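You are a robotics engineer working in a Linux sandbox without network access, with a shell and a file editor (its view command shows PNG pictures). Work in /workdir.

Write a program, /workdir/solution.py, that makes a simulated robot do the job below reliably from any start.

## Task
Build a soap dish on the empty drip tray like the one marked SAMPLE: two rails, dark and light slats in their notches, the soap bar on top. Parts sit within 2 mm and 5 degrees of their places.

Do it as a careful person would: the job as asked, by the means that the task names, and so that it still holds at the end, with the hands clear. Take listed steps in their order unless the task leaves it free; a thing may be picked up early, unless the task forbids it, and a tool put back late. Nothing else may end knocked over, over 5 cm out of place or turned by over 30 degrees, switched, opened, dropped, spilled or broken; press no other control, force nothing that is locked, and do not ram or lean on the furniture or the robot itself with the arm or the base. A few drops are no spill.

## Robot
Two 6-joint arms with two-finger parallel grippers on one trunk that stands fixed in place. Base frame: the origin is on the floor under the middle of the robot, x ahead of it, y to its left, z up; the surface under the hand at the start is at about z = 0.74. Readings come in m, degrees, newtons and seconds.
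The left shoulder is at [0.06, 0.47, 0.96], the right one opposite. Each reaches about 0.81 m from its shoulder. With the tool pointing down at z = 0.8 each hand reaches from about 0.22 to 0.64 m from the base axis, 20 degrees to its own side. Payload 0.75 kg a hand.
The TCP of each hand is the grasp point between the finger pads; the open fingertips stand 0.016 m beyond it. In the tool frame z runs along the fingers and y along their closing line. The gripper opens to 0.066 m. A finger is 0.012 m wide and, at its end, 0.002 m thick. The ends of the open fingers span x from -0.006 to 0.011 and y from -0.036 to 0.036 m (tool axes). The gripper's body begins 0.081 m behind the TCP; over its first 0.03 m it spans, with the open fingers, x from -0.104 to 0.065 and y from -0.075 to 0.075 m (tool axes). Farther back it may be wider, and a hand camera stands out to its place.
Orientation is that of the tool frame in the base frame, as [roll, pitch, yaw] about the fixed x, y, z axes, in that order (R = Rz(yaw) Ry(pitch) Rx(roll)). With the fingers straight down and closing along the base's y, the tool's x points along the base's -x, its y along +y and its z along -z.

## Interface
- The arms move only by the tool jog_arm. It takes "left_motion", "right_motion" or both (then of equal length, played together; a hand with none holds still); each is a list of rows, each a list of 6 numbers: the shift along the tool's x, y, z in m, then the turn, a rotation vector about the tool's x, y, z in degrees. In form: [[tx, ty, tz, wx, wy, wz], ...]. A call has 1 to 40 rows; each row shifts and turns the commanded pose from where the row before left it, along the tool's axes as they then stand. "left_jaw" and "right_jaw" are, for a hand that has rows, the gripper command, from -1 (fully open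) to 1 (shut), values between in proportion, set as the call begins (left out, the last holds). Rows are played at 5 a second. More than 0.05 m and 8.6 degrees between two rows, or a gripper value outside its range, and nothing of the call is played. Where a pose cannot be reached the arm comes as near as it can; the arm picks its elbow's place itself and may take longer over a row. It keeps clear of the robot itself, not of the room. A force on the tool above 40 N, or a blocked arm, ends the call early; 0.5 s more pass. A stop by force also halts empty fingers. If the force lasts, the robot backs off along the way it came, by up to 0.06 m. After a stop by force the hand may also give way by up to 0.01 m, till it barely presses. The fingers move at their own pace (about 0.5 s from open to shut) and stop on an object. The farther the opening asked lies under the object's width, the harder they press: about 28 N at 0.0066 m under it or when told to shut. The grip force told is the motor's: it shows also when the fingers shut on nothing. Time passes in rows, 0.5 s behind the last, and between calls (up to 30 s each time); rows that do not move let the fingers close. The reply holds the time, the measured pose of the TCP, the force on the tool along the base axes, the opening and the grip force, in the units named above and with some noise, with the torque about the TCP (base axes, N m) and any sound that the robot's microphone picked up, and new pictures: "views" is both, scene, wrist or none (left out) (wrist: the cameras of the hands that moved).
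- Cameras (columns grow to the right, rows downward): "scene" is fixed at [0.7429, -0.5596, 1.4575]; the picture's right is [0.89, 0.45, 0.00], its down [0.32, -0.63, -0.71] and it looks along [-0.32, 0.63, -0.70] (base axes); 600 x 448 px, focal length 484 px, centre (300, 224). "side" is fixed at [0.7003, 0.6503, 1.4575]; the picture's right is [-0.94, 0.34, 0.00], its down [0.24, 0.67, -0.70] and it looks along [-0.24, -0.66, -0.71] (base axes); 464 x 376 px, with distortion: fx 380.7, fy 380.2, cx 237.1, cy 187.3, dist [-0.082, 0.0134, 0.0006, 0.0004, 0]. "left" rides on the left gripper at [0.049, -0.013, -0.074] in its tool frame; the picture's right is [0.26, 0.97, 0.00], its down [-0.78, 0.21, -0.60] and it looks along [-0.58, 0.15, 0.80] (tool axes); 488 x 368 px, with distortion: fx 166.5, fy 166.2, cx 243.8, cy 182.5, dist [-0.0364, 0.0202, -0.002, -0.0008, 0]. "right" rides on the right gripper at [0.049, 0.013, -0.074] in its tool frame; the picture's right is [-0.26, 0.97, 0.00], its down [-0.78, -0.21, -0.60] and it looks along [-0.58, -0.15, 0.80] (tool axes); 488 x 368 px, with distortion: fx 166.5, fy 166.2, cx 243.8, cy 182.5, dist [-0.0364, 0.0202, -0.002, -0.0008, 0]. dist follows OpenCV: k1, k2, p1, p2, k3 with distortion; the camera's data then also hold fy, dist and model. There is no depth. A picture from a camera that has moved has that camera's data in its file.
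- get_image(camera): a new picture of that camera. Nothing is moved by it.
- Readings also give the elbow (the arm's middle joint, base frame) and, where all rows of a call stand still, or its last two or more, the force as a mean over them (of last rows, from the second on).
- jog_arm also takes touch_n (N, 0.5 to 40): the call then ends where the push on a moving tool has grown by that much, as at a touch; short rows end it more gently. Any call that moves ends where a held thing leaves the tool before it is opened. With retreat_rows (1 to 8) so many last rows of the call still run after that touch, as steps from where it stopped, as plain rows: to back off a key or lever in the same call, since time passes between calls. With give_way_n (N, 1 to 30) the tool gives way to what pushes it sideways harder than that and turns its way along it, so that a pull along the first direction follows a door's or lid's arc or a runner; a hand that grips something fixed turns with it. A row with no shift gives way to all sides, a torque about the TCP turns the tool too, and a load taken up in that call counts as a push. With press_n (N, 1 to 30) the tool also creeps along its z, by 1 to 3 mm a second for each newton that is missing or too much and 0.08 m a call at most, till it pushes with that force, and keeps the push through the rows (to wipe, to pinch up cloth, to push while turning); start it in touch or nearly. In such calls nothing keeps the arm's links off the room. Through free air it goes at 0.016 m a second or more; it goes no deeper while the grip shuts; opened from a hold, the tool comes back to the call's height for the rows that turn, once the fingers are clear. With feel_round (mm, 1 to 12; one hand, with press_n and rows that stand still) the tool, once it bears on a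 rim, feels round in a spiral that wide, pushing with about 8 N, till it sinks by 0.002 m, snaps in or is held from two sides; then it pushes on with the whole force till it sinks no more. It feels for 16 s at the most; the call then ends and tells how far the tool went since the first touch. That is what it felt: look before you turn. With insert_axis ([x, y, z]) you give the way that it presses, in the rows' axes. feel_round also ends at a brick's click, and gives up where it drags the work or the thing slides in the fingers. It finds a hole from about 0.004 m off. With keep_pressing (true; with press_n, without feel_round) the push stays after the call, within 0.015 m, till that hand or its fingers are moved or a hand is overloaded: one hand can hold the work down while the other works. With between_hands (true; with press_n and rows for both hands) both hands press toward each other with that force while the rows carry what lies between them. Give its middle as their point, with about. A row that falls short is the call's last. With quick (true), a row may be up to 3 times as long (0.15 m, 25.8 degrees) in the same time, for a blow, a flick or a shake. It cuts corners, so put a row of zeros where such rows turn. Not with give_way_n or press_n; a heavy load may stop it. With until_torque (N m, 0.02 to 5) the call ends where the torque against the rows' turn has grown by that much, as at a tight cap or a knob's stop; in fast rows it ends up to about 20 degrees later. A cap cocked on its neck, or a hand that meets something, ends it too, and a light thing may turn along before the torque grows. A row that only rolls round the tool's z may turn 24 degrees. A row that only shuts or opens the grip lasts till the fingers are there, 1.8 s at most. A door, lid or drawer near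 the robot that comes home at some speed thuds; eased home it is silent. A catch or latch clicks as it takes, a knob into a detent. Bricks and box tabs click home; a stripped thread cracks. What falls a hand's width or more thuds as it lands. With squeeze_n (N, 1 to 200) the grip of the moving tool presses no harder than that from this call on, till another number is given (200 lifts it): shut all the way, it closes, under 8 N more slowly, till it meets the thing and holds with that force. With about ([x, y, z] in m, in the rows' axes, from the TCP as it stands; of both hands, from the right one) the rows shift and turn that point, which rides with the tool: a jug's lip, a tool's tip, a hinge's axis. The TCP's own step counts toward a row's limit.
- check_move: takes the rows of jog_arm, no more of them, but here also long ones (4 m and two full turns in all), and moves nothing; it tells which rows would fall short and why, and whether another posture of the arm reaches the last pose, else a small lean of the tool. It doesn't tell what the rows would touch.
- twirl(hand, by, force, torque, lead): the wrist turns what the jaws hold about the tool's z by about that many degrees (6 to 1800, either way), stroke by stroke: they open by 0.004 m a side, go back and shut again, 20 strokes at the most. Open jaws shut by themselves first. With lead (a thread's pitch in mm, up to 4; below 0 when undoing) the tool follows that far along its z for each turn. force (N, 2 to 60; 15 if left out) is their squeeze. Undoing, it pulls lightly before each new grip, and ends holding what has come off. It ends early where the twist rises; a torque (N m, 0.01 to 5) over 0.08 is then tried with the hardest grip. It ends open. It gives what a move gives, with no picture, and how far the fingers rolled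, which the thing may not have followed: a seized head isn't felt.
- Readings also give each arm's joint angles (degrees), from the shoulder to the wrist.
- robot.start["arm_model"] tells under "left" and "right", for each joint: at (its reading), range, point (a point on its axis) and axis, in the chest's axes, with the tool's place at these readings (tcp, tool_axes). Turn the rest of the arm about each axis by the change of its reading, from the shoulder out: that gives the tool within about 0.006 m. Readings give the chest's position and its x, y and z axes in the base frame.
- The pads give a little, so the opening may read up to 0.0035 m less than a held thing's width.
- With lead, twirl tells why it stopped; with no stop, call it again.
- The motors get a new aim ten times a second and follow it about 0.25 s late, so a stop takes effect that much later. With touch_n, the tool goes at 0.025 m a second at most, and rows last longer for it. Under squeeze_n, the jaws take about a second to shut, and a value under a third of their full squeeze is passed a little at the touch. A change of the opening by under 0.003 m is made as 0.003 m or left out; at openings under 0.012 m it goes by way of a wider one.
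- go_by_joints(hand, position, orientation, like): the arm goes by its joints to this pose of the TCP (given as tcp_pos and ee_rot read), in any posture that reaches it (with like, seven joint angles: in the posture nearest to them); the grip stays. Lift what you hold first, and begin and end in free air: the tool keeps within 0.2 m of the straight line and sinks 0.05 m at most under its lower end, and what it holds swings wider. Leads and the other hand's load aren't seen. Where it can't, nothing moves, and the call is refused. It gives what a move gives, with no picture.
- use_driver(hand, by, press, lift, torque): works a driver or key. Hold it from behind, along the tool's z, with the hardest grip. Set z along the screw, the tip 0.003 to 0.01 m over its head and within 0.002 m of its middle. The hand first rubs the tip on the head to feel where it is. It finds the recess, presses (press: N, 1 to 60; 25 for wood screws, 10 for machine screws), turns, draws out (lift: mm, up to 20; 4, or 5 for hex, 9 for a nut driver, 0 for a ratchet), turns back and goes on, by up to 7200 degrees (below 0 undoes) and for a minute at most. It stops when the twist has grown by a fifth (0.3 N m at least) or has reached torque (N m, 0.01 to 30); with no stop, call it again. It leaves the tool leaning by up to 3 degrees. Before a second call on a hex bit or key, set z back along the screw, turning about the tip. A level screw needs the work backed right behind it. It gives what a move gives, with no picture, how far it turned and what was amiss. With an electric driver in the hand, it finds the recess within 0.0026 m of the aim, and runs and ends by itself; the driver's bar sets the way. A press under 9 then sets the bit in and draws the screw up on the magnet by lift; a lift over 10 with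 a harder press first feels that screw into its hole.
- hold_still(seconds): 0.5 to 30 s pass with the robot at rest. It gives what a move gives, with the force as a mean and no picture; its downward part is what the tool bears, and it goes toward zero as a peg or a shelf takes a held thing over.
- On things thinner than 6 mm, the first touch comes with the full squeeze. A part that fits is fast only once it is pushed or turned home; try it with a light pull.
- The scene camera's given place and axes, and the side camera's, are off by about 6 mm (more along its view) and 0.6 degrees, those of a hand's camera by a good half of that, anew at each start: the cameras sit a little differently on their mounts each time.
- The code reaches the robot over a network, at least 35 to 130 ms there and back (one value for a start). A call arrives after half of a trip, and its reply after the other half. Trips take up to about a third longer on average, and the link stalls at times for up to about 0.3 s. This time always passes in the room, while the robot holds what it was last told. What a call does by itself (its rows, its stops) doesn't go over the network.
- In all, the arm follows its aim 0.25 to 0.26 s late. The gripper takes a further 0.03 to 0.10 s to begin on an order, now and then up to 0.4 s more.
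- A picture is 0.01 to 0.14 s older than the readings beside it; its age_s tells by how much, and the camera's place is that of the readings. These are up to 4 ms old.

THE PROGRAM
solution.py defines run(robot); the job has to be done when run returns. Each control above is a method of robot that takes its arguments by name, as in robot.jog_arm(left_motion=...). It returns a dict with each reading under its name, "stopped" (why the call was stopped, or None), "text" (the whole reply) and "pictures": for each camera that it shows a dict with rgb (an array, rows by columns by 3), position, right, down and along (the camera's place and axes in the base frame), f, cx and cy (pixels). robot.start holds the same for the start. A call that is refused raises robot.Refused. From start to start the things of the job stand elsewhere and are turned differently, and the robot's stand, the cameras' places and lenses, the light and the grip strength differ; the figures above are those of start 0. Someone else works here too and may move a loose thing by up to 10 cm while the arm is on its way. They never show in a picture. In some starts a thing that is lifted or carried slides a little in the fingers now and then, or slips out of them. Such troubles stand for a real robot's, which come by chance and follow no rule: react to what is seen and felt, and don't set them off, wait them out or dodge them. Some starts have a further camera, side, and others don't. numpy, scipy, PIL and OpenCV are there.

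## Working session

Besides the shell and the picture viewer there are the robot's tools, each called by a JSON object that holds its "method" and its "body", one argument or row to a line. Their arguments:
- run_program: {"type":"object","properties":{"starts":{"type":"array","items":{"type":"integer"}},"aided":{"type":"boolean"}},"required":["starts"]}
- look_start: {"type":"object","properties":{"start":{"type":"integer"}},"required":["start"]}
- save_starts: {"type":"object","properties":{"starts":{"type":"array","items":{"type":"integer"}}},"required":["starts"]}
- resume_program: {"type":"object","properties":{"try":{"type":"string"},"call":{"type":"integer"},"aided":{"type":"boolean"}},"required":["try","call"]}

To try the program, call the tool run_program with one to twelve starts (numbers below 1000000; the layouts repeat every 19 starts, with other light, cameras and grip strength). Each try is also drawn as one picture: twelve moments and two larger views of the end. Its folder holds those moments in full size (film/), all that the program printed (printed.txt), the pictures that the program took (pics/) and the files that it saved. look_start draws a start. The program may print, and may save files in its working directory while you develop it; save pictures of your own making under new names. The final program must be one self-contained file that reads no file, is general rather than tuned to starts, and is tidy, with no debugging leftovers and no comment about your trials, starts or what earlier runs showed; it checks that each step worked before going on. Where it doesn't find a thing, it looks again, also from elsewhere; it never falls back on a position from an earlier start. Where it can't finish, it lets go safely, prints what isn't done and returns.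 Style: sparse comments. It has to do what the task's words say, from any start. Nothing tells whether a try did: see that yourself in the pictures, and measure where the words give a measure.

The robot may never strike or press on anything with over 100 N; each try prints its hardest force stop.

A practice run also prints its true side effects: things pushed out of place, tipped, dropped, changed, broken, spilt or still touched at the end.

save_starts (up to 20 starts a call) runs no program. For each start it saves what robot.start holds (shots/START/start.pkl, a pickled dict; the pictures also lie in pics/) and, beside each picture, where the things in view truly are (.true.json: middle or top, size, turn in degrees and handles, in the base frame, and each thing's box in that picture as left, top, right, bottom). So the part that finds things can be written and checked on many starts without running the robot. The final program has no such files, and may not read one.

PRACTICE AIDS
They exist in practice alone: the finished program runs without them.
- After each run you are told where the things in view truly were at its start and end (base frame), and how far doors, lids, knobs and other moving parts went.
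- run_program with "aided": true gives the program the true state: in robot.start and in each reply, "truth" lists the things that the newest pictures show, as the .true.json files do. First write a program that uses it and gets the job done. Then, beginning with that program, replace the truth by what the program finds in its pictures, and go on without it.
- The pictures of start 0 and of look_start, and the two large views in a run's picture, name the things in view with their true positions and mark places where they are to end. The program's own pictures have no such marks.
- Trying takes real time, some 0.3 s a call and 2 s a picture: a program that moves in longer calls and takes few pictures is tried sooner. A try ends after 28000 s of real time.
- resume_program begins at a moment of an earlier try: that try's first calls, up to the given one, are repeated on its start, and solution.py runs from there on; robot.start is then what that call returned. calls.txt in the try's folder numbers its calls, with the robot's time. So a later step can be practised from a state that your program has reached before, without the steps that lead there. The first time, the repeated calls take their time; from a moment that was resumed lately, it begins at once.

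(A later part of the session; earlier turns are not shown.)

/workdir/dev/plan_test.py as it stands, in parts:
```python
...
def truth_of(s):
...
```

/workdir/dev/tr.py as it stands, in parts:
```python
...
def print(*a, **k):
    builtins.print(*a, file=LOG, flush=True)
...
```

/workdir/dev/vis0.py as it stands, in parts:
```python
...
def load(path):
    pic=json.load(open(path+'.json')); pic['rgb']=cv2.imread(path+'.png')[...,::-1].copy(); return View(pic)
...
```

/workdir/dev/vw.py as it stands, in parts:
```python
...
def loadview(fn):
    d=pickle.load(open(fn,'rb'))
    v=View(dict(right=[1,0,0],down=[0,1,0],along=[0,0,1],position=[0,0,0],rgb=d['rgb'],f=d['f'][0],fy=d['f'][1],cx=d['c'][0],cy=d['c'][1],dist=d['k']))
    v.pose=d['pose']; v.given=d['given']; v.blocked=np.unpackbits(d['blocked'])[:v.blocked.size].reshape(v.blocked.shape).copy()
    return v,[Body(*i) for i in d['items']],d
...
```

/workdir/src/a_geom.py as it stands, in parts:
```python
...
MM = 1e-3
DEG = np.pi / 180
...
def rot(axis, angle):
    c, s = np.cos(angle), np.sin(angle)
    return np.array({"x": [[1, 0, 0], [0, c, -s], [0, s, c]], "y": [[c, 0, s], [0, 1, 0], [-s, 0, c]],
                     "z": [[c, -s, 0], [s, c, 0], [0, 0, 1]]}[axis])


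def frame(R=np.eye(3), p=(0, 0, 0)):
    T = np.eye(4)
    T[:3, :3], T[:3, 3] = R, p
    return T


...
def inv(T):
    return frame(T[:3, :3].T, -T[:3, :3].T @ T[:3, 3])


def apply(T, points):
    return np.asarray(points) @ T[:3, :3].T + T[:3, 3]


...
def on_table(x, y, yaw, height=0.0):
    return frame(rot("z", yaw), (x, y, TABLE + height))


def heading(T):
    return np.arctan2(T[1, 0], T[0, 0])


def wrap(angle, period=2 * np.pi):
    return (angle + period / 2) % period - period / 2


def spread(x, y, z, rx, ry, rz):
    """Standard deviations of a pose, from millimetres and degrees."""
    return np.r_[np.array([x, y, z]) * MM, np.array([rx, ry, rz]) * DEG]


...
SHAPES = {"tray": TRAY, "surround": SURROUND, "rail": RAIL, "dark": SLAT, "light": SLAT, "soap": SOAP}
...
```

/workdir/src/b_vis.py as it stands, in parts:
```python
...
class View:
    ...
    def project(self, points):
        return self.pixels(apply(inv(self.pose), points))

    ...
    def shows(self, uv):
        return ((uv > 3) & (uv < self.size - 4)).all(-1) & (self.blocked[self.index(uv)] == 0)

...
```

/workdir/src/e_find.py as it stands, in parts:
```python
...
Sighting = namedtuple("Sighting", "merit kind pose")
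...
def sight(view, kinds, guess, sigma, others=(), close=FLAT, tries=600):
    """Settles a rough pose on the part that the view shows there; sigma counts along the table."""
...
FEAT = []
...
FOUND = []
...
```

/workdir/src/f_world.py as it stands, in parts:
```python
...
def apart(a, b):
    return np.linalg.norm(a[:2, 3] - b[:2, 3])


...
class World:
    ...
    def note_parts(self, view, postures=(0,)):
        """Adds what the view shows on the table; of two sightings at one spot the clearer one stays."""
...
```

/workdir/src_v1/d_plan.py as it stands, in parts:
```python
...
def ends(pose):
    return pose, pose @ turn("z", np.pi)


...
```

```bash
cd /workdir; cat dev/tr.py dev/x7.py dev/x4.py dev/build.sh; sed -n '/^MOVE/,$p' runs/021_start10/log.txt | grep -v "^  tray\|^  part\|^  down\|^WORLD\|^    " | sed 's/change .*tip/tip/' | cut -c1-150 | tail -n 110
```

```text
import pickle, time, sys
np.set_printoptions(precision=1, suppress=True, linewidth=170)
U = np.array([1e3] * 3 + [1 / DEG] * 3)
import builtins
LOG = open('log.txt', 'a') if 'robot_link' in sys.argv[0] or 'solution' in sys.argv[0] or not sys.argv[0].startswith('dev/') else sys.stdout
def print(*a, **k):
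    builtins.print(*a, file=LOG, flush=True)
COUNT = [0]; JOB = []; CALLS = [0]; LAST = [{}]; BEFORE = [None]; NOW = [0.0]; TRUTH = {}; PROBE = [False]
def snap(tag, view, items, **more):
    COUNT[0] += 1; job = JOB[0]; w = job.world
    d = dict(tag=tag, rgb=view.rgb, f=view.f, c=view.c, k=view.k, pose=view.pose, given=view.given, blocked=np.packbits(view.blocked),
             items=[tuple(i) for i in items], truth=LAST[0].get('truth'), call=CALLS[0], tray=w.tray, before=BEFORE[0], sample=w.sample and tuple(w.sample), bottles=[tuple(b) for b in w.bottles],
             parts=[(p.kind, p.pose, p.seat and p.seat.pose) for p in w.parts], hands=[(h.name, h.q, h.pose, h.mount, h.gap, h.hold, h.error, h.force) for h in job.hands], busy=job.busy and job.busy.name, **more)
    pickle.dump(d, open('v%03d.pkl' % COUNT[0], 'wb'))
    return 'v%03d' % COUNT[0]
def watch(robot):
    class R:
        start = robot.start; Refused = robot.Refused
        def __getattr__(self, n):
            f = getattr(robot, n)
            def g(*a, **k):
                CALLS[0] += 1; LAST[0] = f(*a, **k); NOW[0] = LAST[0].get('t', NOW[0])
                if LAST[0].get('stopped'): print('  STOP', CALLS[0], LAST[0]['stopped'])
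                if 'thud' in LAST[0].get('text', ''): print('  SOUND', CALLS[0], [l for l in LAST[0]['text'].split('\n') if 'thud' in l])
                note_truth(LAST[0]); return LAST[0]
            return g
    note_truth(robot.start)
    return R()
def note_truth(r):
    for t in r.get('truth') or []:
        if t['name'] == 'drip tray': TRUTH['tray'] = frame(rot('z', t['yaw'] * DEG), t['centre'])
def kind_name(n):
    return 'rail' if 'rail' in n else 'soap' if 'soap bar' in n else n.split()[0] if 'slat' in n else None
def true_miss(kind, pose):
    T = [t for t in LAST[0].get('truth') or [] if kind_name(t['name']) == kind]
    if not T or 'tray' not in TRUTH: return ''
    tr = min(ends(TRUTH['tray']), key=lambda e: abs(wrap(heading(e) - heading(JOB[0].world.tray))))
    pose = tr @ inv(JOB[0].world.tray) @ pose
    t = min(T, key=lambda t: np.linalg.norm(t['centre'] - pose[:3, 3]))
    return 'TRUE %s %s tilt %s d %s %.1f' % ((np.array(t['centre']) - tr[:3, 3]) * 1000, t.get('yaw'), t.get('tilt'), (pose[:3, 3] - t['centre']) / MM, wrap(heading(pose) - t.get('yaw', 0) * DEG, np.pi) / DEG)
def true_offset(m):
    T = [t for t in LAST[0].get('truth') or [] if kind_name(t['name']) == m.part.kind]
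    if not T or 'tray' not in TRUTH: return ''
    g = min(ends(TRUTH['tray']), key=lambda e: abs(wrap(heading(e) - heading(JOB[0].world.tray)))) @ inv(JOB[0].world.tray) @ m.goal
    t = min(T, key=lambda t: np.linalg.norm(t['centre'] - g[:3, 3]))
    return ' TRUE %s yaw %.0f tilt %s' % (apply(inv(g), t['centre']) / MM * [1, np.sign(m.roll), 1], wrap(t['yaw'] * DEG - heading(g), np.pi) / DEG, t.get('tilt'))
def trace(tag, hand=None, *a):
    w = JOB[0].world
    if tag == 'tray':
        view, fit = a
        print('  tray', hand.name, 'agree %.2f' % fit.agree, 'inn', log(inv(w.tray) @ fit.pose) * U, 'err', hand.error[:6] / DEG, hand.error[6:9] / MM, round(hand.error[9] / DEG, 2), snap(tag, view, [('tray', w.tray)]))
    elif tag in ('part', 'held'):
        view, fit, part = a
        h = inv(fit.pose) @ hand.pose
        print('  ' + tag, part.kind, 'agree %.2f' % fit.agree if tag == 'held' else '%s merit %.2f %s' % (fit.kind, fit.merit, np.round(FEAT, 2).tolist()), 'change', log(inv(part.pose) @ fit.pose) * U, 'tip', apply(h, TIP) / MM, 'lean %.1f' % (np.arctan2(h[0, 2], -h[2, 2]) / DEG),
              snap(tag, view, [(part.kind, fit.pose)], part=w.parts.index(part)), true_miss(part.kind, fit.pose))
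    elif tag == 'see':
        BEFORE[0] = a[0].pose
    elif tag == 'sweep':
        snap(tag, a[0], [])
    elif tag == 'probe':
        if PROBE[0]:
            r = JOB[0].robot.get_image(camera=hand.name); view = hand.place(View(r['pictures'][hand.name])); pose = hand.pose @ inv(hand.hold)
            print('  probe', a[0], apply(inv(w.tray), hand.pose[:3, 3]) / MM, 'F', hand.force, snap(a[0], view, [(a[1].kind, pose)], part=w.parts.index(a[1])), true_miss(a[1].kind, pose))
    elif tag == 'world':
        print('WORLD t %.0f tray' % NOW[0], w.tray[:2, 3] / MM, '%.1f' % (heading(w.tray) / DEG), 'sample', w.sample and ('%.2f' % w.sample.merit, (w.sample.pose - w.tray)[:2, 3] / MM), [round(float(np.median(t)), 2) if t else None for t in w.tones], 'bottles', [((b.pose - w.tray)[:2, 3] / MM).round().tolist() for b in w.bottles])
        print('   ', ' | '.join('%s%s %.2f %s %d' % (p.kind, '*' if p.seat else '', p.merit, ((p.pose - w.tray)[:2, 3] / MM).round().astype(int), heading(p.pose) / DEG) for p in w.parts))
    elif tag in ('down', 'shut'):
        print('  ' + tag, 'miss', (hand.pose[:3, 3] - a[0][:3, 3]) / MM, 'F', hand.force, 'gap %.1f' % (hand.gap / MM))
    elif tag == 'lag':
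        pass
    elif tag == 'step':
        m = a[1]; txt = ''
        if PROBE[0]:
            r = JOB[0].robot.get_image(camera=hand.name); view = hand.place(View(r['pictures'][hand.name])); txt = snap('step', view, [(m.part.kind, hand.pose @ inv(hand.hold))], part=w.parts.index(m.part), goal=m.goal, roll=m.roll) + true_offset(m)
        print('  step', a[0].offset_now(m), 'F', hand.force, txt)
    elif tag == 'move':
        m = a[0]; tip = apply(m.hold, TIP)
        print('MOVE call', CALLS[0], 't %.0f' % NOW[0], m.part.kind, (m.start - w.tray)[:2, 3] / MM, hand.name, 'cost %.1f' % m.cost, 'along %.0f' % (tip[0] / MM), 'lean %.0f' % (np.arcsin(m.hold[0, 2]) / DEG), 'pickroll %.0f' % (np.arcsin(m.hold[2, 1]) / DEG),
              'SEAT' if m.seat else 'STAGE', (m.goal - w.tray)[:2, 3] / MM, 'yaw %.0f' % (heading(m.goal) / DEG), 'roll %.1f' % (m.roll / DEG))
    elif tag == 'state':
        save_state(JOB[0], 'state%03d.pkl' % CALLS[0])
    else:
        print(tag, getattr(hand, 'name', hand), *a)
def plain(v):
    return ('__' + type(v).__name__, tuple(v)) if isinstance(v, (Body, Sighting)) else [plain(x) for x in v] if isinstance(v, list) else v
def rich(v):
    return globals()[v[0][2:]](*v[1]) if isinstance(v, tuple) and isinstance(v[0], str) and v[0][:2] == '__' else [rich(x) for x in v] if isinstance(v, list) else v
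def save_state(job, fn):
    f = lambda o, skip: {k: plain(v) for k, v in o.__dict__.items() if k not in skip}
    pickle.dump(dict(job=f(job, ('robot', 'hands', 'world', 'busy')), world=f(job.world, ('hands', 'parts')), calls=CALLS[0], busy=job.busy and job.busy.name, truth=TRUTH,
                     parts=[f(p, ('shape',)) for p in job.world.parts], hands=[f(h, ('robot',)) for h in job.hands]), open(fn, 'wb'))
def load_state(robot, fn):
    d = pickle.load(open(fn, 'rb')); CALLS[0] = d['calls']; TRUTH.update(d['truth'])
    def make(cls, fields, **more):
        o = cls.__new__(cls); o.__dict__.update({k: rich(v) for k, v in fields.items()}, **more); return o
    hands = [make(Hand, h, robot=robot) for h in d['hands']]
    world = make(World, d['world'], hands=hands, parts=[make(Part, p, shape=SHAPES[p['kind']]) for p in d['parts']])
    JOB.append(make(Job, d['job'], robot=robot, hands=hands, world=world, busy=next((h for h in hands if h.name == d['busy']), None)))
    return JOB[0]


def run(robot):
    robot = watch(robot); PROBE[0] = True
    job = Job(robot); JOB.append(job)
    once = Job.work_in
    def twice(job, move):
        once(job, move); print('  AGAIN'); move.hand.go(job.offset(move, 0, 0, 20)); once(job, move)
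    Job.work_in = twice
    try:
        job.survey()
        trace('state')
        job.build()
        job.busy and job.park(job.busy)
    except Exception as e:
        import traceback; print('GAVE UP', traceback.format_exc()); builtins.print(repr(e)[:100])
    builtins.print('seated', len(job.world.seated), 't', NOW[0])


def run(robot):
    robot = watch(robot); PROBE[0] = True
    job = Job(robot); JOB.append(job)
    try:
        job.survey()
        trace('state')
        job.build()
    except Trouble as e:
        print('GAVE UP', e)
    job.busy and job.park(job.busy)
    builtins.print('seated', len(job.world.seated), 't', NOW[0])
#!/bin/bash
cd /workdir; cat src/[a-z]_*.py "$@" > solution.py; python -c "import ast;ast.parse(open('solution.py').read())"
  step [ 1.1 -1.   7.3] F [-13.2   6.5   4. ] v059 TRUE [ 1. -2.  7.] yaw 0 tilt 11
  step [-0.   0.1  4.7] F [-12.6   6.8   3.7] v060 TRUE [ 0. -1.  5.] yaw 0 tilt 10
  step [ 0.4 -0.4  4.5] F [-15.8   8.    6.6] v061 TRUE [ 1. -2.  5.] yaw 0 tilt 10
  step [1.1 0.4 4.6] F [12.9 -5.2 -5.3] v062 TRUE [ 1. -1.  6.] yaw 0 tilt 10
  step [1.1 0.1 4.6] F [12.4 -6.9 -7.2] v063 TRUE [ 1. -2.  6.] yaw -1 tilt 10
  AGAIN
  held rail agree 0.85 tip [-13.9   0.1  -1.3] lean 34.2 v065 TRUE [-24.   0.  44.] -90.0 tilt 10 d [-0.4  0.   0.4] -0.4
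  held rail agree 0.91 tip [-13.9   0.2  -1.3] lean 34.1 v067 TRUE [-24.   0.  29.] -90.0 tilt 10 d [-0.5  0.4  0.2] 0.0
  step [-0.5  2.6  7.1] F [-0.1  1.4  6.2] v068 TRUE [0. 1. 7.] yaw 0 tilt 10
  step [ 0.1 -0.1  5.5] F [-15.1   7.7   4.8] v069 TRUE [ 1. -2.  6.] yaw -1 tilt 10
  step [-0.3 -0.   4.5] F [-13.5   7.8   5.3] v070 TRUE [ 0. -1.  5.] yaw 0 tilt 10
  step [-0.2 -0.6  4.5] F [-14.8   7.2   6. ] v071 TRUE [ 0. -1.  5.] yaw 0 tilt 10
  step [0.1 0.1 4.6] F [13.3 -6.1 -3.9] v072 TRUE [ 0. -1.  5.] yaw 0 tilt 10
  step [-0.7  0.2  4.6] F [ 6.6 -2.4 -5.1] v073 TRUE [ 1. -1.  5.] yaw 0 tilt 10
  probe opened [26.6 28.8 26.9] F [10.  -5.2 -4.6] v074 TRUE [-27.  -1.  10.] -90.0 tilt 0 d [-0.3  0.7  7.4] 0.0
  held rail agree 0.96 tip [-44.9   7.1  48.5] lean 29.2 v076 TRUE [-27.  -1.  10.] -90.0 tilt 0 d [0.2 1.  0.5] 0.2
MOVE call 177 t 387 dark [-153.9  -75. ] left cost 0.0 along 2 lean 38 pickroll 0 SEAT [  0.1 -52. ] yaw 0 roll -10.0
  shut miss [1.3 1.2 0.4] F [-6.7  6.   4.3] gap 9.9
  held dark agree 0.77 tip [1.1 0.2 2.6] lean 37.4 v079 TRUE [-153.  -75.   34.] -81.0 tilt 1 d [-0.6  2.9 -0. ] -0.3
  held dark agree 0.80 tip [1.1 0.1 2.7] lean 37.2 v081 TRUE [ -3. -55.  45.] 0.0 tilt 9 d [ 0.2 -0.7  1.4] -0.1
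  held dark agree 0.77 tip [1.1 0.2 2.8] lean 37.0 v083 TRUE [ -2. -53.  34.] -1.0 tilt 10 d [ 0.3 -0.7  0.4] 0.7
  step [-0.3  2.4  4.6] F [0.7 0.3 4.5] v084 TRUE [0. 2. 5.] yaw 0 tilt 9
  step [-1.5  0.1  1.6] F [-12.3  14.    4. ] v085 TRUE [-1. -1.  2.] yaw -1 tilt 10
  step [-1.1  0.6  1.1] F [-11.3  11.    4.9] v086 TRUE [ 0.9 -0.   1. ] yaw 0 tilt 10
  step [-0.9  0.8  0.7] F [-10.3  13.    5.5] v087 TRUE [ 0. -1.  1.] yaw 0 tilt 10
  step [-0.8  2.3  3.9] F [ 12.5 -13.3  -3.4] v088 TRUE [0. 1. 4.] yaw 0 tilt 10
  step [-0.3  1.1  0.7] F [ 14.3 -15.1  -4.4] v089 TRUE [ 0. -1.  1.] yaw 0 tilt 9
  AGAIN
  held dark agree 0.78 tip [0.9 0.1 2.5] lean 36.7 v091 TRUE [  1. -54.  55.] 0.0 tilt 9 d [ 0.5 -0.7  0.9] 0.4
  held dark agree 0.77 tip [0.9 0.1 2.4] lean 36.7 v093 TRUE [  0. -53.  34.] 0.0 tilt 9 d [-0.  -1.3  1.1] -0.1
  step [0.3 3.2 4.4] F [ 3.8 -4.6  5.7] v094 TRUE [0. 1. 4.] yaw 0 tilt 10
  step [-1.4  1.7  1.5] F [-13.1  14.4   4.3] v095 TRUE [-1.  0.  1.] yaw 0 tilt 10
  step [-1.1  1.8  1.2] F [-13.9  14.4   6.1] v096 TRUE [0. 0. 1.] yaw 0 tilt 10
  step [-1.4  1.7  1.3] F [-12.3  14.6   5.4] v097 TRUE [-1.  0.  1.] yaw 0 tilt 10
  step [-0.2  1.4  5.5] F [ 11.5 -12.9  -1.5] v098 TRUE [ 1. -1.  5.] yaw 0 tilt 10
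  step [-0.7  0.8  1.3] F [ 14.3 -14.9  -5.4] v099 TRUE [ 0. -1.  1.] yaw 0 tilt 10
  probe opened [-50.   13.5  34.2] F [ 11.4 -11.3  -5.3] v100 TRUE [  0. -51.  19.] 0.0 tilt 0 d [-0.9 -1.4  2.5] -0.2
  held dark agree 0.91 tip [-7.9 75.1 38.3] lean 6.9 v102 TRUE [  0. -51.  19.] 0.0 tilt 0 d [ 0.5 -2.2 -0.2] 0.1
MOVE call 229 t 486 dark [-300.9   91.6] left cost 0.0 along 2 lean 38 pickroll 0 SEAT [-0. -0.] yaw 0 roll -10.0
  shut miss [0.9 1.4 0.8] F [-5.7  4.   3.6] gap 9.9
  held dark agree 0.77 tip [0.1 0.2 2.8] lean 36.8 v105 TRUE [-304.   91.   37.] -140.0 tilt 1 d [-1.6 -0.5 -0.5] -0.1
  held dark agree 0.76 tip [0.1 0.2 2.9] lean 36.9 v107 TRUE [-1. -2. 45.] -1.0 tilt 10 d [-0.7 -0.3  0.3] 0.6
  held dark agree 0.77 tip [0.1 0.2 2.9] lean 36.9 v109 TRUE [ 0. -1. 32.] 0.0 tilt 10 d [-0.5 -0.4  0.5] 0.1
  step [0.6 3.9 4.9] F [-6.7  5.9  3.1] v110 TRUE [1. 3. 6.] yaw 0 tilt 10
  step [-0.1  0.2  0.5] F [-11.3  10.8   3.8] v111 TRUE [0. 0. 2.] yaw 0 tilt 10
  step [-0.   0.5  0.3] F [-10.    9.3   5.2] v112 TRUE [-1.  0.  1.] yaw 0 tilt 10
  step [ 0.8  0.2 -0.1] F [-13.1  11.6   6.6] v113 TRUE [0. 0. 1.] yaw 0 tilt 10
  step [-0.3  0.6  0.2] F [10.2 -8.9 -4.3] v114 TRUE [-1.  0.  1.] yaw 1 tilt 10
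  step [ 1.   0.7 -0.1] F [ 10.7 -10.8  -4. ] v115 TRUE [0. 0. 1.] yaw 0 tilt 9
  AGAIN
  held dark agree 0.80 tip [-0.   0.2  2.8] lean 36.7 v117 TRUE [ 0. -3. 53.] 0.0 tilt 9 d [-0.1 -0.8 -0.3] -0.0
  held dark agree 0.79 tip [0.1 0.2 2.7] lean 36.6 v119 TRUE [-1. -2. 34.] 0.0 tilt 9 d [ 0.1  0.1 -0. ] -0.0
  step [0.1 2.9 7.1] F [-9.2  8.9  3.4] v120 TRUE [0. 2. 8.] yaw 0 tilt 10
  step [-1.2 -0.3  3.4] F [-11.2  10.8   3.4] v121 TRUE [-1. -1.  4.] yaw 0 tilt 9
  step [-0.9 -0.3  0.5] F [-11.1  10.2   3.6] v122 TRUE [-1. -1.  1.] yaw 0 tilt 9
  step [1.1 0.7 0.2] F [-2.4  1.9  5.4] v123 TRUE [1. 0. 1.] yaw 0 tilt 9
  step [0.  1.  1.4] F [ 8.9 -9.5 -3.8] v124 TRUE [0. 0. 2.] yaw 0 tilt 10
  step [0.4 0.7 0.1] F [ 11.3 -10.2  -4.1] v125 TRUE [0. 0. 1.] yaw 0 tilt 9
  probe opened [ 1.8 14.4 31.1] F [ 11.3 -10.4  -5.6] v126 TRUE [ 0.  0. 19.] 0.0 tilt 0 d [-1.  -0.7 -0.8] -0.3
  held dark agree 0.97 tip [-8.2 50.4 37.3] lean 8.0 v128 TRUE [ 0.  0. 19.] 0.0 tilt 0 d [-0.  -1.3 -1.3] -0.1
MOVE call 287 t 594 dark [-183.8   68.4] left cost 0.0 along 2 lean 38 pickroll 0 SEAT [-0.1 52. ] yaw 0 roll -10.0
  shut miss [1.7 0.7 0.6] F [-7.2  3.2  4.2] gap 9.9
  held dark agree 0.80 tip [1.4 0.1 2.6] lean 37.2 v131 TRUE [-183.   67.   36.] -82.0 tilt 0 d [ 0.6  0.2 -0.4] 0.4
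  held dark agree 0.77 tip [1.4 0.1 2.8] lean 36.9 v133 TRUE [-1. 49. 46.] 0.0 tilt 10 d [-0.1  0.2 -0.3] -0.2
  held dark agree 0.78 tip [1.5 0.1 2.8] lean 36.6 v135 TRUE [-1. 50. 34.] 0.0 tilt 10 d [ 0.7  0.2 -1.1] 0.2
  step [-0.2  2.4  3.8] F [-7.   5.7  3.8] v136 TRUE [-0.  2.  6.] yaw 0 tilt 10
  step [ 0.9 -0.3 -0.6] F [-8.8  7.9  4.5] v137 TRUE [-0. -1.  2.] yaw 0 tilt 10
  step [-0.7 -0.8 -0.9] F [-10.7   8.3   7.4] v138 TRUE [0.9 0.  1. ] yaw -1 tilt 10
  step [ 0.9 -0.8 -0.8] F [-8.4  8.5  7. ] v139 TRUE [ 1. -1.  1.] yaw 0 tilt 10
  step [-1.  -0.6 -0.7] F [10.1 -9.1 -6. ] v140 TRUE [-1. -1.  1.] yaw 0 tilt 10
  step [-0.2 -0.7 -0.8] F [11.5 -8.3 -5.2] v141 TRUE [-1. -0.  1.] yaw 0 tilt 9
  AGAIN
  held dark agree 0.78 tip [1.5 0.1 2.7] lean 36.3 v143 TRUE [ 1. 49. 56.] 0.0 tilt 10 d [ 0.1  0.4 -0.7] 0.5
  held dark agree 0.77 tip [1.5 0.1 2.7] lean 36.2 v145 TRUE [ 1. 48. 39.] 0.0 tilt 10 d [ 0.2 -0.1 -0. ] -0.2
  step [-1.   3.   4.9] F [-8.   7.   4.2] v146 TRUE [-1.  2.  6.] yaw 0 tilt 10
  step [-1.2 -1.3  1.3] F [-8.8  6.9  4.5] v147 TRUE [-1. -1.  2.] yaw 0 tilt 10
  step [-0.3 -1.   0.5] F [-8.5  6.9  5.9] v148 TRUE [-1. -1.  1.] yaw 0 tilt 10
  step [ 1.1 -0.5  0.2] F [-8.8  8.   6.8] v149 TRUE [-0. -0.  1.] yaw 0 tilt 9
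  step [0.9 0.2 0.2] F [ 9.1 -8.  -5.5] v150 TRUE [-0.  1.  1.] yaw 0 tilt 10
  step [1.3 0.5 0.2] F [ 9.8 -6.8 -5.8] v151 TRUE [ 1. -0.  1.] yaw 0 tilt 10
  probe opened [54.3 11.5 32.3] F [10.3 -7.7 -5.5] v152 TRUE [ 1. 52. 19.] 0.0 tilt 0 d [-0.5 -0.2  0.2] -0.2
  held dark agree 0.93 tip [-11.5  22.7  37.2] lean 8.4 v154 TRUE [ 1. 52. 19.] 0.0 tilt 0 d [ 0.5  0.  -0.8] 0.2
MOVE call 342 t 696 light [-251.1  -28.1] left cost 0.0 along 2 lean 38 pickroll 0 SEAT [  0. -26.] yaw 0 roll -10.0
  shut miss [ 0.5 -0.3 -0.4] F [-0.   1.9 -1.1] gap 9.9
  held light agree 0.65 tip [1.1 0.1 2.1] lean 38.4 v157 TRUE [-252.  -33.   34.] 48.0 tilt 1 d [-0.9  3.  -1.3] 0.1
  held light agree 0.75 tip [1.  0.2 2. ] lean 38.4 v159 TRUE [  0. -34.  58.] 0.0 tilt 12 d [ 0.4  2.3 -1.3] -0.4
  held light agree 0.70 tip [2.1 0.2 1. ] lean 37.6 v161 TRUE [ -1. -30.  36.] 1.0 tilt 11 d [-1.2  2.9 -0.8] -0.6
  step [0.1 2.9 3.7] F [-2.8  2.7  2.6] v162 TRUE [1. 6. 5.] yaw 0 tilt 11
  step [-0.3 -3.1 -0. ] F [-11.   11.3   4.8] v163 TRUE [0. 0. 1.] yaw 0 tilt 11
  step [ 0.8 -2.5 -0.2] F [-16.8  15.5   8. ] v164 TRUE [1. 0. 1.] yaw 0 tilt 11
  step [ 0.8 -2.8 -0. ] F [-10.4  11.9   5.9] v165 TRUE [1. 0. 1.] yaw 0 tilt 10
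  step [ 0.8 -1.6  2.1] F [-2.3  1.7 -1.9] v166 TRUE [1. 0. 3.] yaw 0 tilt 11
  step [ 0.8 -1.5 -0.1] F [12.2 -9.4 -5. ] v167 TRUE [1. 0. 1.] yaw 0 tilt 11
  AGAIN
  held light agree 0.78 tip [2.2 0.2 1.2] lean 37.6 v169 TRUE [  0. -29.  51.] 0.0 tilt 11 d [-0.1 -0.4  0.4] 0.3
  held light agree 0.75 tip [2.3 0.1 1.1] lean 37.4 v171 TRUE [  0. -29.  38.] 0.0 tilt 11 d [ 0.  -0.3  0.1] -0.1
  step [-0.5  3.   6.8] F [ 2.6 -3.3  3.4] v172 TRUE [0. 3. 8.] yaw 0 tilt 10
  step [-0.8 -1.6  4.9] F [-10.3  10.5   3.8] v173 TRUE [-1. -2.  6.] yaw 0 tilt 10
  step [-1.3 -0.7  0.7] F [-10.5   9.8   4.1] v174 TRUE [-1. -1.  2.] yaw 0 tilt 10
  step [-0.6 -0.6  0.4] F [-11.   11.1   5. ] v175 TRUE [ 0. -1.  1.] yaw 0 tilt 10
  step [1.1 1.6 3.9] F [  9.3 -10.7  -3.5] v176 TRUE [2. 1. 5.] yaw 0 tilt 10
  step [ 0.2 -0.1  1.1] F [ 12.9 -12.4  -6.2] v177 TRUE [ 0. -1.  2.] yaw 0 tilt 10
  probe opened [-24.5  11.3  34.6] F [ 8.9 -8.4 -5.1] v178 TRUE [  0. -26.  19.] 0.0 tilt 0 d [-0.  -0.6  4.3] -0.2
  held light agree 0.91 tip [-5.7 58.6 44.1] lean 7.5 v180 TRUE [  0. -26.  19.] 0.0 tilt 0 d [ 0.5 -0.5 -0.6] -0.1
GAVE UP Traceback (most recent call last):
  File "solution.py", line 1462, in run
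  File "solution.py", line 1340, in build
  File "solution.py", line 1095, in choose
<run_path>.Trouble: no light part can be reached
```

```bash
cd /workdir; ls runs/021_start10/state*; cat dev/common.py; cat dev/plan_test.py | head -40; cat dev/vw.py; head -c 1500 runs/021_start10/log.txt | tail -c 300; grep -A1 "^WORLD" runs/021_start10/log.txt | tail -n 2
```

```text
runs/021_start10/state032.pkl
runs/021_start10/state050.pkl
runs/021_start10/state105.pkl
runs/021_start10/state124.pkl
runs/021_start10/state177.pkl
runs/021_start10/state229.pkl
runs/021_start10/state287.pkl
runs/021_start10/state342.pkl
runs/021_start10/state395.pkl
import sys,pickle,json,time,glob,os
for f in sorted(glob.glob('/workdir/src/[%s]_*.py'%os.environ.get('SRC','a-z'))): exec(compile(open(f).read(),f,'exec'))
np.set_printoptions(precision=2,suppress=True,linewidth=170)
U=np.array([1e3]*3+[1/DEG]*3)
def draw(v,items,sc=2,box=None,mask=False):
    im=(255*(v.rgb[...,::-1]/255.)**0.8).astype(np.uint8)
    if mask: im[...,0]=np.where(v.blocked>0,np.minimum(im[...,0].astype(int)+70,255),im[...,0])
    im=cv2.resize(im,None,fx=sc,fy=sc,interpolation=cv2.INTER_CUBIC).copy()
    for i,(kd,T) in enumerate(items):
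        P=visible(v,alone(kd),T,[x for k,x in enumerate(items) if k!=i],2).points
        for u in v.project(apply(T,P)): cv2.circle(im,tuple(((u+.5)*sc-.5).round().astype(int)),0 if sc<3 else 1,[(0,0,255),(0,255,255),(255,0,255),(0,255,0)][i%4],-1)
    return im if box is None else im[box[1]*sc:box[3]*sc,box[0]*sc:box[2]*sc]
def montage(ims,cols,fn='/workdir/dev/z.png'):
    H=max(i.shape[0] for i in ims);W=max(i.shape[1] for i in ims); rows=(len(ims)+cols-1)//cols
    M=np.zeros((rows*H,cols*W,3),np.uint8)
    for k,i in enumerate(ims): M[k//cols*H:k//cols*H+i.shape[0],k%cols*W:k%cols*W+i.shape[1]]=i
    cv2.imwrite(fn,M)
def readpose(r,h): return frame(Rotation.from_euler('xyz',r[h+'_ee_rot'],degrees=True).as_matrix(),r[h+'_tcp_pos'])
exec(open('/workdir/dev/common.py').read())
exec(open('/workdir/dev/tr.py').read())
def truth_of(s):
    th={}
    for c in ['scene','side','left','right']:
        try: t=json.load(open(f'/workdir/shots/{s}/pics/000_{c}.true.json'))
        except: continue
        for x in t['things']: th[(x['name'],tuple(x['centre']))]=x
    L=list(th.values())
    if not any(x['name']=='drip tray' for x in L): L.append(dict(name='drip tray',centre=[.638,.08,.748],yaw=-90))
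    return L
class Fake: pass
if 'plan_test' in sys.argv[0]:
  for s in map(int,sys.argv[1:]) if len(sys.argv)>1 else range(19):
    r=Fake(); r.start=pickle.load(open(f'/workdir/shots/{s}/start.pkl','rb'))
    job=Job(r); from_truth(job,truth_of(s)); print('---',s,len(job.parts),len(job.clutter)); t0=time.time()
    def carry(m):
        trace('move',m.hand,m); m.part.pose=m.goal; m.part.seat=m.seat; m.part.moves+=1; job.busy=m.hand
    job.carry_out=carry; save_state=lambda *a:None
    try: job.build(['dark','light','dark','light','dark'])
    except Trouble as e: print('TROUBLE',e)
    print('time %.1f'%(time.time()-t0))
# usage: vw.py run_dir n n n ... [-s scale] [-c cols] [-b x0,y0,x1,y1] [-r raw]
exec(open('/workdir/dev/common.py').read())
import argparse
def loadview(fn):
    d=pickle.load(open(fn,'rb'))
    v=View(dict(right=[1,0,0],down=[0,1,0],along=[0,0,1],position=[0,0,0],rgb=d['rgb'],f=d['f'][0],fy=d['f'][1],cx=d['c'][0],cy=d['c'][1],dist=d['k']))
    v.pose=d['pose']; v.given=d['given']; v.blocked=np.unpackbits(d['blocked'])[:v.blocked.size].reshape(v.blocked.shape).copy()
    return v,[Body(*i) for i in d['items']],d
if __name__=='__main__' and 'vw.py' in sys.argv[0]:
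    ap=argparse.ArgumentParser(); ap.add_argument('run'); ap.add_argument('n',nargs='+',type=int); ap.add_argument('-s',type=int,default=1); ap.add_argument('-c',type=int,default=3); ap.add_argument('-b'); ap.add_argument('-r',action='store_true')
    a=ap.parse_args(); ims=[]
    for n in a.n:
        v,items,d=loadview(f'{a.run}/v{n:03d}.pkl'); im=draw(v,[] if a.r else items,a.s,a.b and list(map(int,a.b.split(',')))).copy()
        cv2.putText(im,f'{n} {d["tag"]}',(4,14),0,.5,(255,255,255)); ims.append(im)
    montage(ims,min(a.c,len(ims)))
5  1.7 -0.4 -0.1 -0.5 -0.1] err [ 0.1 -0.1 -0.  -1.5  1.3 -0.6] [-1.6 -7.4  1. ] 0.08 v009
  tray right agree 0.87 inn [-2.2 -4.   2.6  0.   0.1 -0.1] err [ 0.2  0.  -0.  -1.4  1.1 -0.5] [-4.  -7.2  0.1] 0.11 v010
WORLD t 105 tray [583.7  70.1] 90.1 sample ('2.50', array([ 190.2, -124.4])) [-0.55, -WORLD t 105 tray [583.7  70.1] 90.1 sample ('2.50', array([ 190.2, -124.4])) [-0.55, -0.08, -0.83, -0.17, -0.65] bottles [[-135.0, -334.0], [-42.0, -313.0], [48.0, -346.0]]
    dark 1.04 [-46 205] 23 | dark 1.13 [ 70 204] 4 | light 1.40 [-54 219] 23 | soap 1.26 [ 74 240] -177 | dark 1.65 [-154  -75] 98 | dark 1.65 [-301   92] 39 | dark 1.67 [-184   68] 98 | light 1.46 [-251  -28] 48 | rail 1.45 [-178 -276] 12 | rail 1.05 [ -95 -204] 18
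```

```bash
cd /workdir; python dev/vw.py runs/021_start10 4 5 6 7 -c 2 -r; python - <<'E'
exec(open('/workdir/dev/plan_test.py').read().split("if 'plan_test'")[0])
for t in truth_of(10): print(t['name'],t['centre'],t.get('yaw'))
E
```

```text
(no output)
```

View /workdir/dev/z.png

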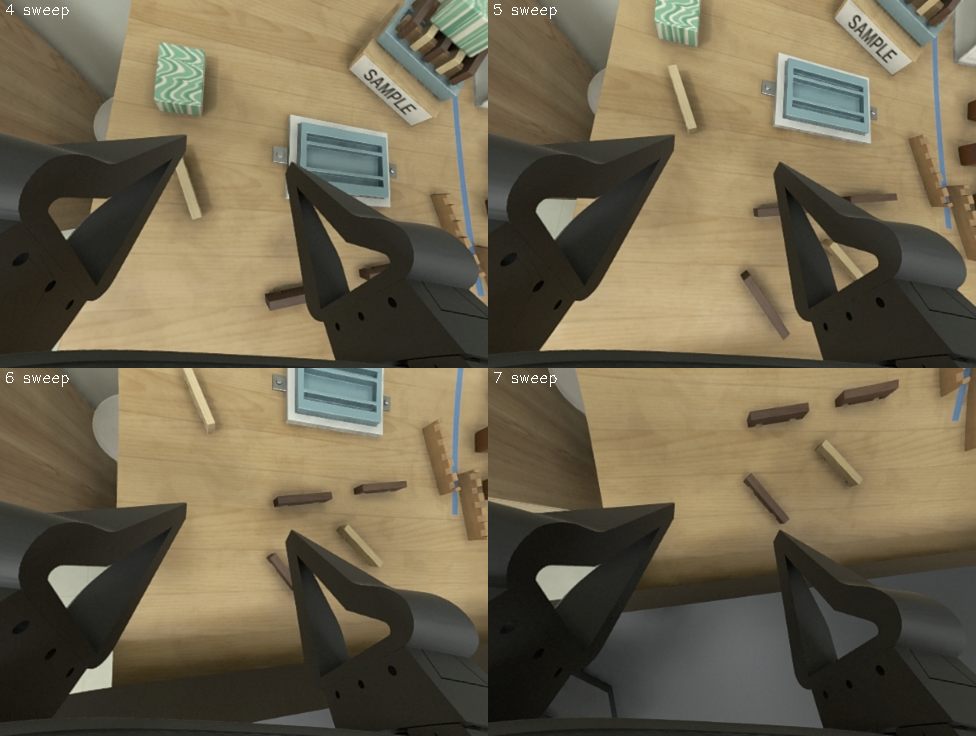

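```bash
cd /workdir; cat dev/t18.py dev/t19.py; ls -d runs/01[789]* runs/02*; du -sh runs; df -h /workdir | tail -n 1
```

```text
exec(open('/workdir/dev/vw.py').read().split("if __name__")[0])
exec(open('/workdir/dev/plan_test.py').read().split('\n',2)[2].split('class Fake')[0])
cv2.setNumThreads(1); OUT=[]
kn=lambda n:'rail' if 'rail' in n else 'soap' if 'soap bar' in n else n.split()[0] if 'slat' in n else None
for run in sorted(glob.glob('runs/01[789]_start*'))[int(sys.argv[1])::2]:
    s=int(run.split('start')[1]); th=truth_of(s); tt=[x for x in th if x['name']=='drip tray'][0]
    for fn in sorted(glob.glob(run+'/v0*.pkl')):
        v,items,d=loadview(fn)
        if d['tag']!='sweep': continue
        w=World([]); w.tray=d['tray']; w.sample=Sighting(*d['sample']); w.bottles=[Sighting(*b) for b in d['bottles']]
        FOUND.clear(); w.note_parts(v)
        M=min(ends(frame(rot('z',-np.pi/2),tt['centre'])),key=lambda e:abs(wrap(heading(e)-heading(w.tray))))@inv(w.tray)
        parts=[(kn(x['name']),np.array(x['centre'][:2]),x['yaw']*DEG) for x in th+(d['truth'] or []) if kn(x['name'])]
        for m,k,T,*ft in FOUND:
            T2=M@T; e=[apply(inv(on_table(*q[1],q[2])),T2[:3,3])[:2]/MM for q in parts]; i=int(np.argmin([np.linalg.norm(x) for x in e]))
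            OUT.append(dict(fn=fn,m=m,k=k,T=T,ft=ft,true=parts[i][0],e=e[i],yaw=wrap(heading(T2)-parts[i][2],np.pi)/DEG,id=(s,tuple(parts[i][1])),dist=np.linalg.norm(T[:3,3]-v.pose[:3,3])))
pickle.dump(OUT,open(f'/tmp/sw{sys.argv[1]}.pkl','wb'))
import pickle,numpy as np,collections
np.set_printoptions(precision=2,suppress=True,linewidth=170)
O=pickle.load(open('/tmp/sw0.pkl','rb'))+pickle.load(open('/tmp/sw1.pkl','rb'))
ok=lambda o:o['k']==o['true'] and abs(o['e'][0])<12 and abs(o['e'][1])<9 and abs(o['yaw'])<6
best={}
for o in O:
    if ok(o) and o['m']>best.get(o['id'],{'m':0})['m']: best[o['id']]=o
for k in ('rail','dark','light','soap'):
    B=[o for o in best.values() if o['k']==k]; print(k,len(B),np.percentile([[o['m'],*o['ft']] for o in B],[0,10,50,100],axis=0).T.tolist().__repr__()[:0],*np.percentile([[o['m'],*o['ft']] for o in B],[0,10,50,100],axis=0).T)
for o in sorted(best.values(),key=lambda o:o['m'])[:6]: print('LOW',o['fn'],o['k'],'%.2f'%o['m'],np.array(o['ft']),o['e'],'%.2f'%o['dist'])
for o in sorted([o for o in O if not ok(o)],key=lambda o:-o['m'])[:14]: print('BAD',o['fn'],o['k'],'%.2f'%o['m'],np.array(o['ft']),o['true'],o['e'],'%.0f'%o['yaw'],'best %.2f'%best.get(o['id'],{'m':0})['m'])
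runs/017_start1
runs/017_start2
runs/018_start10
runs/018_start11
runs/018_start3
runs/018_start4
runs/018_start5
runs/018_start6
runs/018_start7
runs/018_start8
runs/018_start9
runs/019_start1
runs/019_start2
runs/019_start3
runs/019_start4
runs/020_start1
runs/020_start10
runs/020_start3
runs/020_start4
runs/021_start1
runs/021_start10
runs/021_start3
runs/021_start4
1.1G	runs
/dev/vda        252G  2.5G   79G   4% /
```

```bash
cd /workdir; cat > dev/t21.py <<'E'
exec(open('/workdir/dev/vw.py').read().split("if __name__")[0])
exec(open('/workdir/dev/plan_test.py').read().split('\n',2)[2].split('class Fake')[0])
cv2.setNumThreads(1); OUT=[]
kn=lambda n:'rail' if 'rail' in n else 'soap' if 'soap bar' in n else n.split()[0] if 'slat' in n else None
for run in (sorted(glob.glob('runs/01[789]_start*'))+sorted(glob.glob('runs/021_start*')))[int(sys.argv[1])::2]:
    s=int(run.split('start')[1]); th=truth_of(s); tt=[x for x in th if x['name']=='drip tray'][0]
    V=[loadview(fn)+(fn,) for fn in sorted(glob.glob(run+'/v0[01]*.pkl'))]; V=[x for x in V if x[2]['tag']=='sweep'][:8]
    d=V[-1][2]; w=World([]); w.tray=d['tray']; w.sample=Sighting(*d['sample']); w.bottles=[Sighting(*b) for b in d['bottles']]
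    M=min(ends(frame(rot('z',-np.pi/2),tt['centre'])),key=lambda e:abs(wrap(heading(e)-heading(w.tray))))@inv(w.tray)
    parts=[(kn(x['name']),np.array(x['centre'][:2]),x['yaw']*DEG) for x in th+sum([x[2]['truth'] or [] for x in V],[]) if kn(x['name'])]
    FOUND.clear()
    for v,_,d,fn in V: w.note_parts(v)
    C=[]
    for m,k,T,*ft in sorted(FOUND,key=lambda f:-f[0]):
        if m>0.85 and not any(k==c[1] and apart(T,c[2])<0.01 for c in C): C.append((m,k,T))
    for m,k,T in C:
        T2=M@T; e=[apply(inv(on_table(*q[1],q[2])),T2[:3,3])[:2]/MM for q in parts]; i=int(np.argmin([np.linalg.norm(x) for x in e]))
        R=[]
        for v,_,d,fn in V:
            sh=SHAPES[k]; shown=v.shows(v.project(apply(T,sh.skin))).mean(); dist=apart(T,v.pose)
            if shown>0.6 and dist<0.36:
                g=sight(v,[k],T,spread(3,3,0.02,0.02,0.02,2),tries=150); R.append([g.merit,*FEAT,shown,dist,apart(g.pose,T)/MM])
        OUT.append(dict(run=run,m=m,k=k,true=parts[i][0],e=e[i],yaw=wrap(heading(T2)-parts[i][2],np.pi)/DEG,R=np.array(R),id=(run,tuple(parts[i][1]))))
pickle.dump(OUT,open(f'/tmp/mv{sys.argv[1]}.pkl','wb'))
E
time (python dev/t21.py 0 & python dev/t21.py 1; wait)
cat > dev/t22.py <<'E'
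import pickle,numpy as np,collections
np.set_printoptions(precision=2,suppress=True,linewidth=170)
O=pickle.load(open('/tmp/mv0.pkl','rb'))+pickle.load(open('/tmp/mv1.pkl','rb'))
ok=lambda o:o['k']==o['true'] and abs(o['e'][0])<12 and abs(o['e'][1])<9 and abs(o['yaw'])<6
sc=lambda o:np.mean(o['R'][:,0]) if len(o['R']) else o['m']
for k in ('rail','dark','light','soap'):
    G=sorted([o for o in O if o['k']==k and ok(o)],key=sc); B=sorted([o for o in O if o['k']==k and not ok(o)],key=sc)[::-1]
    print(k,len(G),len(B),'good',np.percentile([sc(o) for o in G],[0,10,50]),np.median(np.vstack([o['R'] for o in G if len(o['R'])]),axis=0))
    for o in G[:3]: print('  LOW',o['run'][5:],'%.2f %.2f'%(o['m'],sc(o)),o['R'][:,0],o['e'])
    for o in B[:5]: print('  BAD',o['run'][5:],'%.2f %.2f'%(o['m'],sc(o)),o['R'][:,0] if len(o['R']) else '',o['R'].mean(0)[1:4] if len(o['R']) else '',o['true'],o['e'])
E
python dev/t22.py
```

```text
rail 35 34 good [0.76 0.97 1.23] [1.27 0.9  0.66 0.33 1.   0.17 1.59]
  LOW 018_start6 0.92 0.76 [0.33 0.59 0.96 1.18] [-3.25 -8.27]
  LOW 018_start3 1.21 0.88 [1.48 0.28 0.5  0.92 1.22] [2.1  0.22]
  LOW 019_start3 1.40 0.93 [1.36 0.4  0.68 0.98 1.21] [-1.74  0.8 ]
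  BAD 018_start4 1.11 1.10 [1.05 1.13 1.13 1.1 ] [0.76 0.49 0.43] rail [27.77 -1.49]
  BAD 021_start4 1.13 1.09 [0.98 1.17 1.12 1.1 ] [0.77 0.45 0.46] rail [27.87 -1.97]
  BAD 018_start5 1.03 1.00 [1.11 0.93 0.96] [0.78 0.32 0.28] rail [21.45 -0.23]
  BAD 018_start8 0.93 0.80 [0.74 0.78 0.96 0.71] [0.47 0.71 2.34] dark [20.53 -0.5 ]
  BAD 021_start1 0.88 0.80 [0.91 0.69] [0.51 0.72 2.57] dark [-15.96   1.45]
dark 63 31 good [0.77 1.29 1.53] [1.55 0.96 0.88 0.77 1.   0.19 1.67]
  LOW 018_start3 1.62 0.77 [-1.41  1.53  1.34  1.62] [-1.73  0.29]
  LOW 019_start3 1.61 0.80 [-1.37  1.53  1.44  1.61] [-0.57 -0.45]
  LOW 021_start3 1.60 0.91 [-0.96  1.53  1.46  1.6 ] [-1.45 -0.15]
  BAD 018_start6 1.01 1.28 [1.37 1.   1.36 1.4 ] [0.72 0.81 0.78] dark [10.69  4.46]
  BAD 018_start7 1.13 1.24 [1.09 1.38 1.23 1.27] [0.74 0.71 0.34] dark [-14.48  -1.76]
  BAD 021_start10 1.05 1.09 [1.13 1.06 1.21 0.88 1.17 1.06] [0.51 0.82 0.9 ] dark [-13.05  -5.49]
  BAD 019_start3 0.87 1.07 [1.05 0.92 1.13 1.19] [0.61 0.66 0.78] dark [-19.57  -1.38]
  BAD 018_start3 0.87 1.07 [1.19 1.07 0.84 1.18] [0.65 0.6  0.74] dark [-20.85  -2.  ]
light 42 8 good [1.14 1.21 1.35] [1.35 0.93 0.62 0.82 1.   0.18 1.24]
  LOW 018_start3 0.91 1.14 [1.29 1.  ] [11.84  1.12]
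  LOW 019_start3 1.03 1.20 [1.33 1.07] [11.44  1.49]
  LOW 017_start2 1.25 1.20 [1.25 1.15] [-0.54  0.23]
  BAD 018_start5 1.17 1.15 [1.02 1.13 1.31] [0.8  0.52 1.39] light [-20.32  -1.49]
  BAD 017_start1 0.98 1.13 [1.19 0.95 1.28 1.15 1.06] [0.74 0.56 1.33] light [12.26 -0.48]
  BAD 021_start3 0.91 1.12 [1.32 0.92] [0.81 0.44 1.18] light [12.04  1.25]
  BAD 021_start1 0.90 0.96 [1.03 0.77 1.06 0.9  1.07] [0.7  0.38 1.31] light [22.85 -1.06]
  BAD 018_start4 0.87 0.87 [0.89 0.93 0.82 0.81 0.9 ] [0.66 0.32 1.34] light [31.61  0.95]
soap 20 4 good [0.18 1.07 1.44] [1.48 0.85 0.89 0.5  1.   0.2  0.94]
  LOW 017_start1 1.44 0.18 [-0.42 -0.45  1.4 ] [2.97 4.41]
  LOW 017_start1 1.56 0.80 [ 1.52  1.56  1.59 -0.32 -0.34] [ 1.39 -0.91]
  LOW 018_start10 1.24 1.10 [1.16 1.05] [-3.73 -0.23]
  BAD 019_start4 1.05 0.89 [0.95 0.81 0.7  1.04 0.96] [0.46 0.62 0.33] soap [-12.85  17.8 ]
  BAD 018_start8 0.95 0.86 [0.88 0.79 0.91] [0.38 0.68 0.36] soap [12.09  2.12]
  BAD 018_start5 0.88 0.76 [0.73 0.79] [0.3  0.65 0.41] soap [  4.62 -18.77]
  BAD 017_start1 0.94 0.22 [-0.36 -0.42  0.94  0.73] [0.21 0.3  1.97] soap [11.99 13.51]
real	4m22.703s
user	8m17.809s
sys	0m1.078s
```

```bash
cd /workdir; cat >> dev/t22.py <<'E'
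print()
for o in sorted([o for o in O if not ok(o) and (abs(o['e'][1])>8 or o['k']!=o['true'])],key=lambda o:-o['m'])[:22]: print('  PH',o['run'][5:],o['k'],'%.2f %.2f'%(o['m'],sc(o)),o['R'][:,0] if len(o['R']) else '',o['R'].mean(0)[1:4] if len(o['R']) else '',o['true'],o['e'])
E
python dev/t22.py | sed -n '/^$/,$p'
```

```text
  PH 018_start5 dark 1.38 0.84 [1.39 1.47 0.26 0.22 0.84] [0.51 0.62 1.62] dark [  7.48 -11.98]
  PH 021_start10 dark 1.18 1.06 [1.21 0.91] [0.7  0.7  2.14] soap [  3.47 -34.05]
  PH 018_start5 rail 1.14 0.49 [ 0.95  0.85 -0.03  0.25  0.43  0.51] [0.37 0.4  2.27] light [43.76 -2.62]
  PH 018_start10 dark 1.07 0.79 [1.   0.87 0.51] [0.55 0.58 2.32] light [-0.07 14.54]
  PH 019_start2 light 1.06 0.60 [0.14 0.58 1.07] [0.56 0.2  2.01] rail [87.35 75.83]
  PH 019_start4 soap 1.05 0.89 [0.95 0.81 0.7  1.04 0.96] [0.46 0.62 0.33] soap [-12.85  17.8 ]
  PH 021_start10 dark 1.04 0.78 [1.06 0.82 0.47] [0.53 0.58 2.28] light [-1.11 14.62]
  PH 018_start5 rail 1.02 0.51 [0.43 0.6 ] [0.39 0.54 2.77] dark [ 12.06 -13.28]
  PH 018_start7 dark 1.02 0.96 [1.47 1.01 0.8  0.57] [0.57 0.66 1.62] dark [-2.2 10.6]
  PH 018_start10 rail 1.01 0.68 [1.   0.86 0.18] [0.36 0.62 2.06] light [-16.97  10.13]
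  PH 019_start2 rail 1.01 0.76 [0.5  0.81 1.   0.72] [0.51 0.68 2.65] dark [8.68 0.82]
  PH 021_start3 rail 1.00 0.30 [-1.25  0.71  1.    0.75] [0.56 0.48 4.49] dark [-18.91   0.97]
  PH 018_start3 rail 1.00 0.31 [-1.24  0.75  1.    0.71] [0.57 0.47 4.48] dark [-19.58   0.98]
  PH 021_start4 rail 0.99 0.09 [0.09] [ 0.14 -0.07  1.44] dark [-25.33  86.69]
  PH 018_start10 rail 0.99 0.73 [0.59 0.98 0.67 0.68] [0.49 0.72 2.8 ] dark [16.8  -3.54]
  PH 021_start10 rail 0.98 0.64 [0.96 0.78 0.2 ] [0.32 0.66 2.2 ] light [-13.59   8.13]
  PH 018_start6 rail 0.97 0.59 [-0.05  0.97  0.62  0.76  0.63] [0.46 0.65 3.13] dark [-20.04   0.92]
  PH 018_start6 dark 0.97 0.75 [0.57 0.96 0.72] [0.67 0.52 2.91] rail [-17.03  -8.94]
  PH 018_start4 dark 0.95 0.79 [0.95 0.91 0.53] [0.52 0.6  2.23] light [  1.77 -10.89]
  PH 021_start4 dark 0.95 0.78 [0.9  0.94 0.48] [0.51 0.59 2.22] light [  0.91 -10.14]
  PH 019_start3 rail 0.95 0.74 [0.77 0.62 0.66 0.68 0.97] [0.46 0.74 2.67] dark [-13.78  -0.12]
  PH 021_start10 rail 0.94 0.54 [0.43 0.5  0.69] [0.36 0.52 2.43] light [-12.89  -6.68]
```

```bash
cd /workdir; python - <<'E'
import pickle,numpy as np
np.set_printoptions(precision=2,suppress=True,linewidth=170)
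O=pickle.load(open('/tmp/mv0.pkl','rb'))+pickle.load(open('/tmp/mv1.pkl','rb'))
ok=lambda o:o['k']==o['true'] and abs(o['e'][0])<8 and abs(o['e'][1])<7 and abs(o['yaw'])<6
for k in ('rail','dark','light','soap'):
    R=np.vstack([o['R'] for o in O if o['k']==k and ok(o) and len(o['R'])]); R=R[R[:,1]>0.55]
    print(k,len(R),'off',np.percentile(R[:,3],[50,75,90,97,100]),'fill',np.percentile(R[:,2],[0,10,50]),'agree',np.percentile(R[:,1],[3,10,50]))
    R=[o['R'] for o in O if o['k']==k and not ok(o) and (abs(o['e'][1])>9 or k!=o['true']) and len(o['R'])]
    if R: R=np.vstack(R); R=R[R[:,0]>0.85]; print('  ph',len(R),'off',np.percentile(R[:,3],[0,10,25,50]),'agree',np.percentile(R[:,1],[50,90,100]))
E
```

```text
rail 106 off [0.32 0.44 0.52 0.83 5.37] fill [0.2  0.33 0.62] agree [0.62 0.71 0.91]
  ph 21 off [1.29 1.5  2.11 2.77] agree [0.59 0.73 0.8 ]
dark 200 off [0.75 0.93 1.02 1.23 9.  ] fill [0.59 0.73 0.89] agree [0.7  0.8  0.97]
  ph 27 off [0.55 0.76 2.02 2.19] agree [0.67 0.79 0.92]
light 111 off [0.74 1.38 1.61 1.8  1.84] fill [0.3  0.4  0.62] agree [0.78 0.85 0.93]
  ph 1 off [1.49 1.49 1.49 1.49] agree [0.75 0.75 0.75]
soap 53 off [0.5  0.54 0.59 0.6  0.61] fill [0.72 0.78 0.9 ] agree [0.63 0.7  0.86]
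  ph 4 off [0.2  0.29 0.42 0.53] agree [0.51 0.52 0.52]
```

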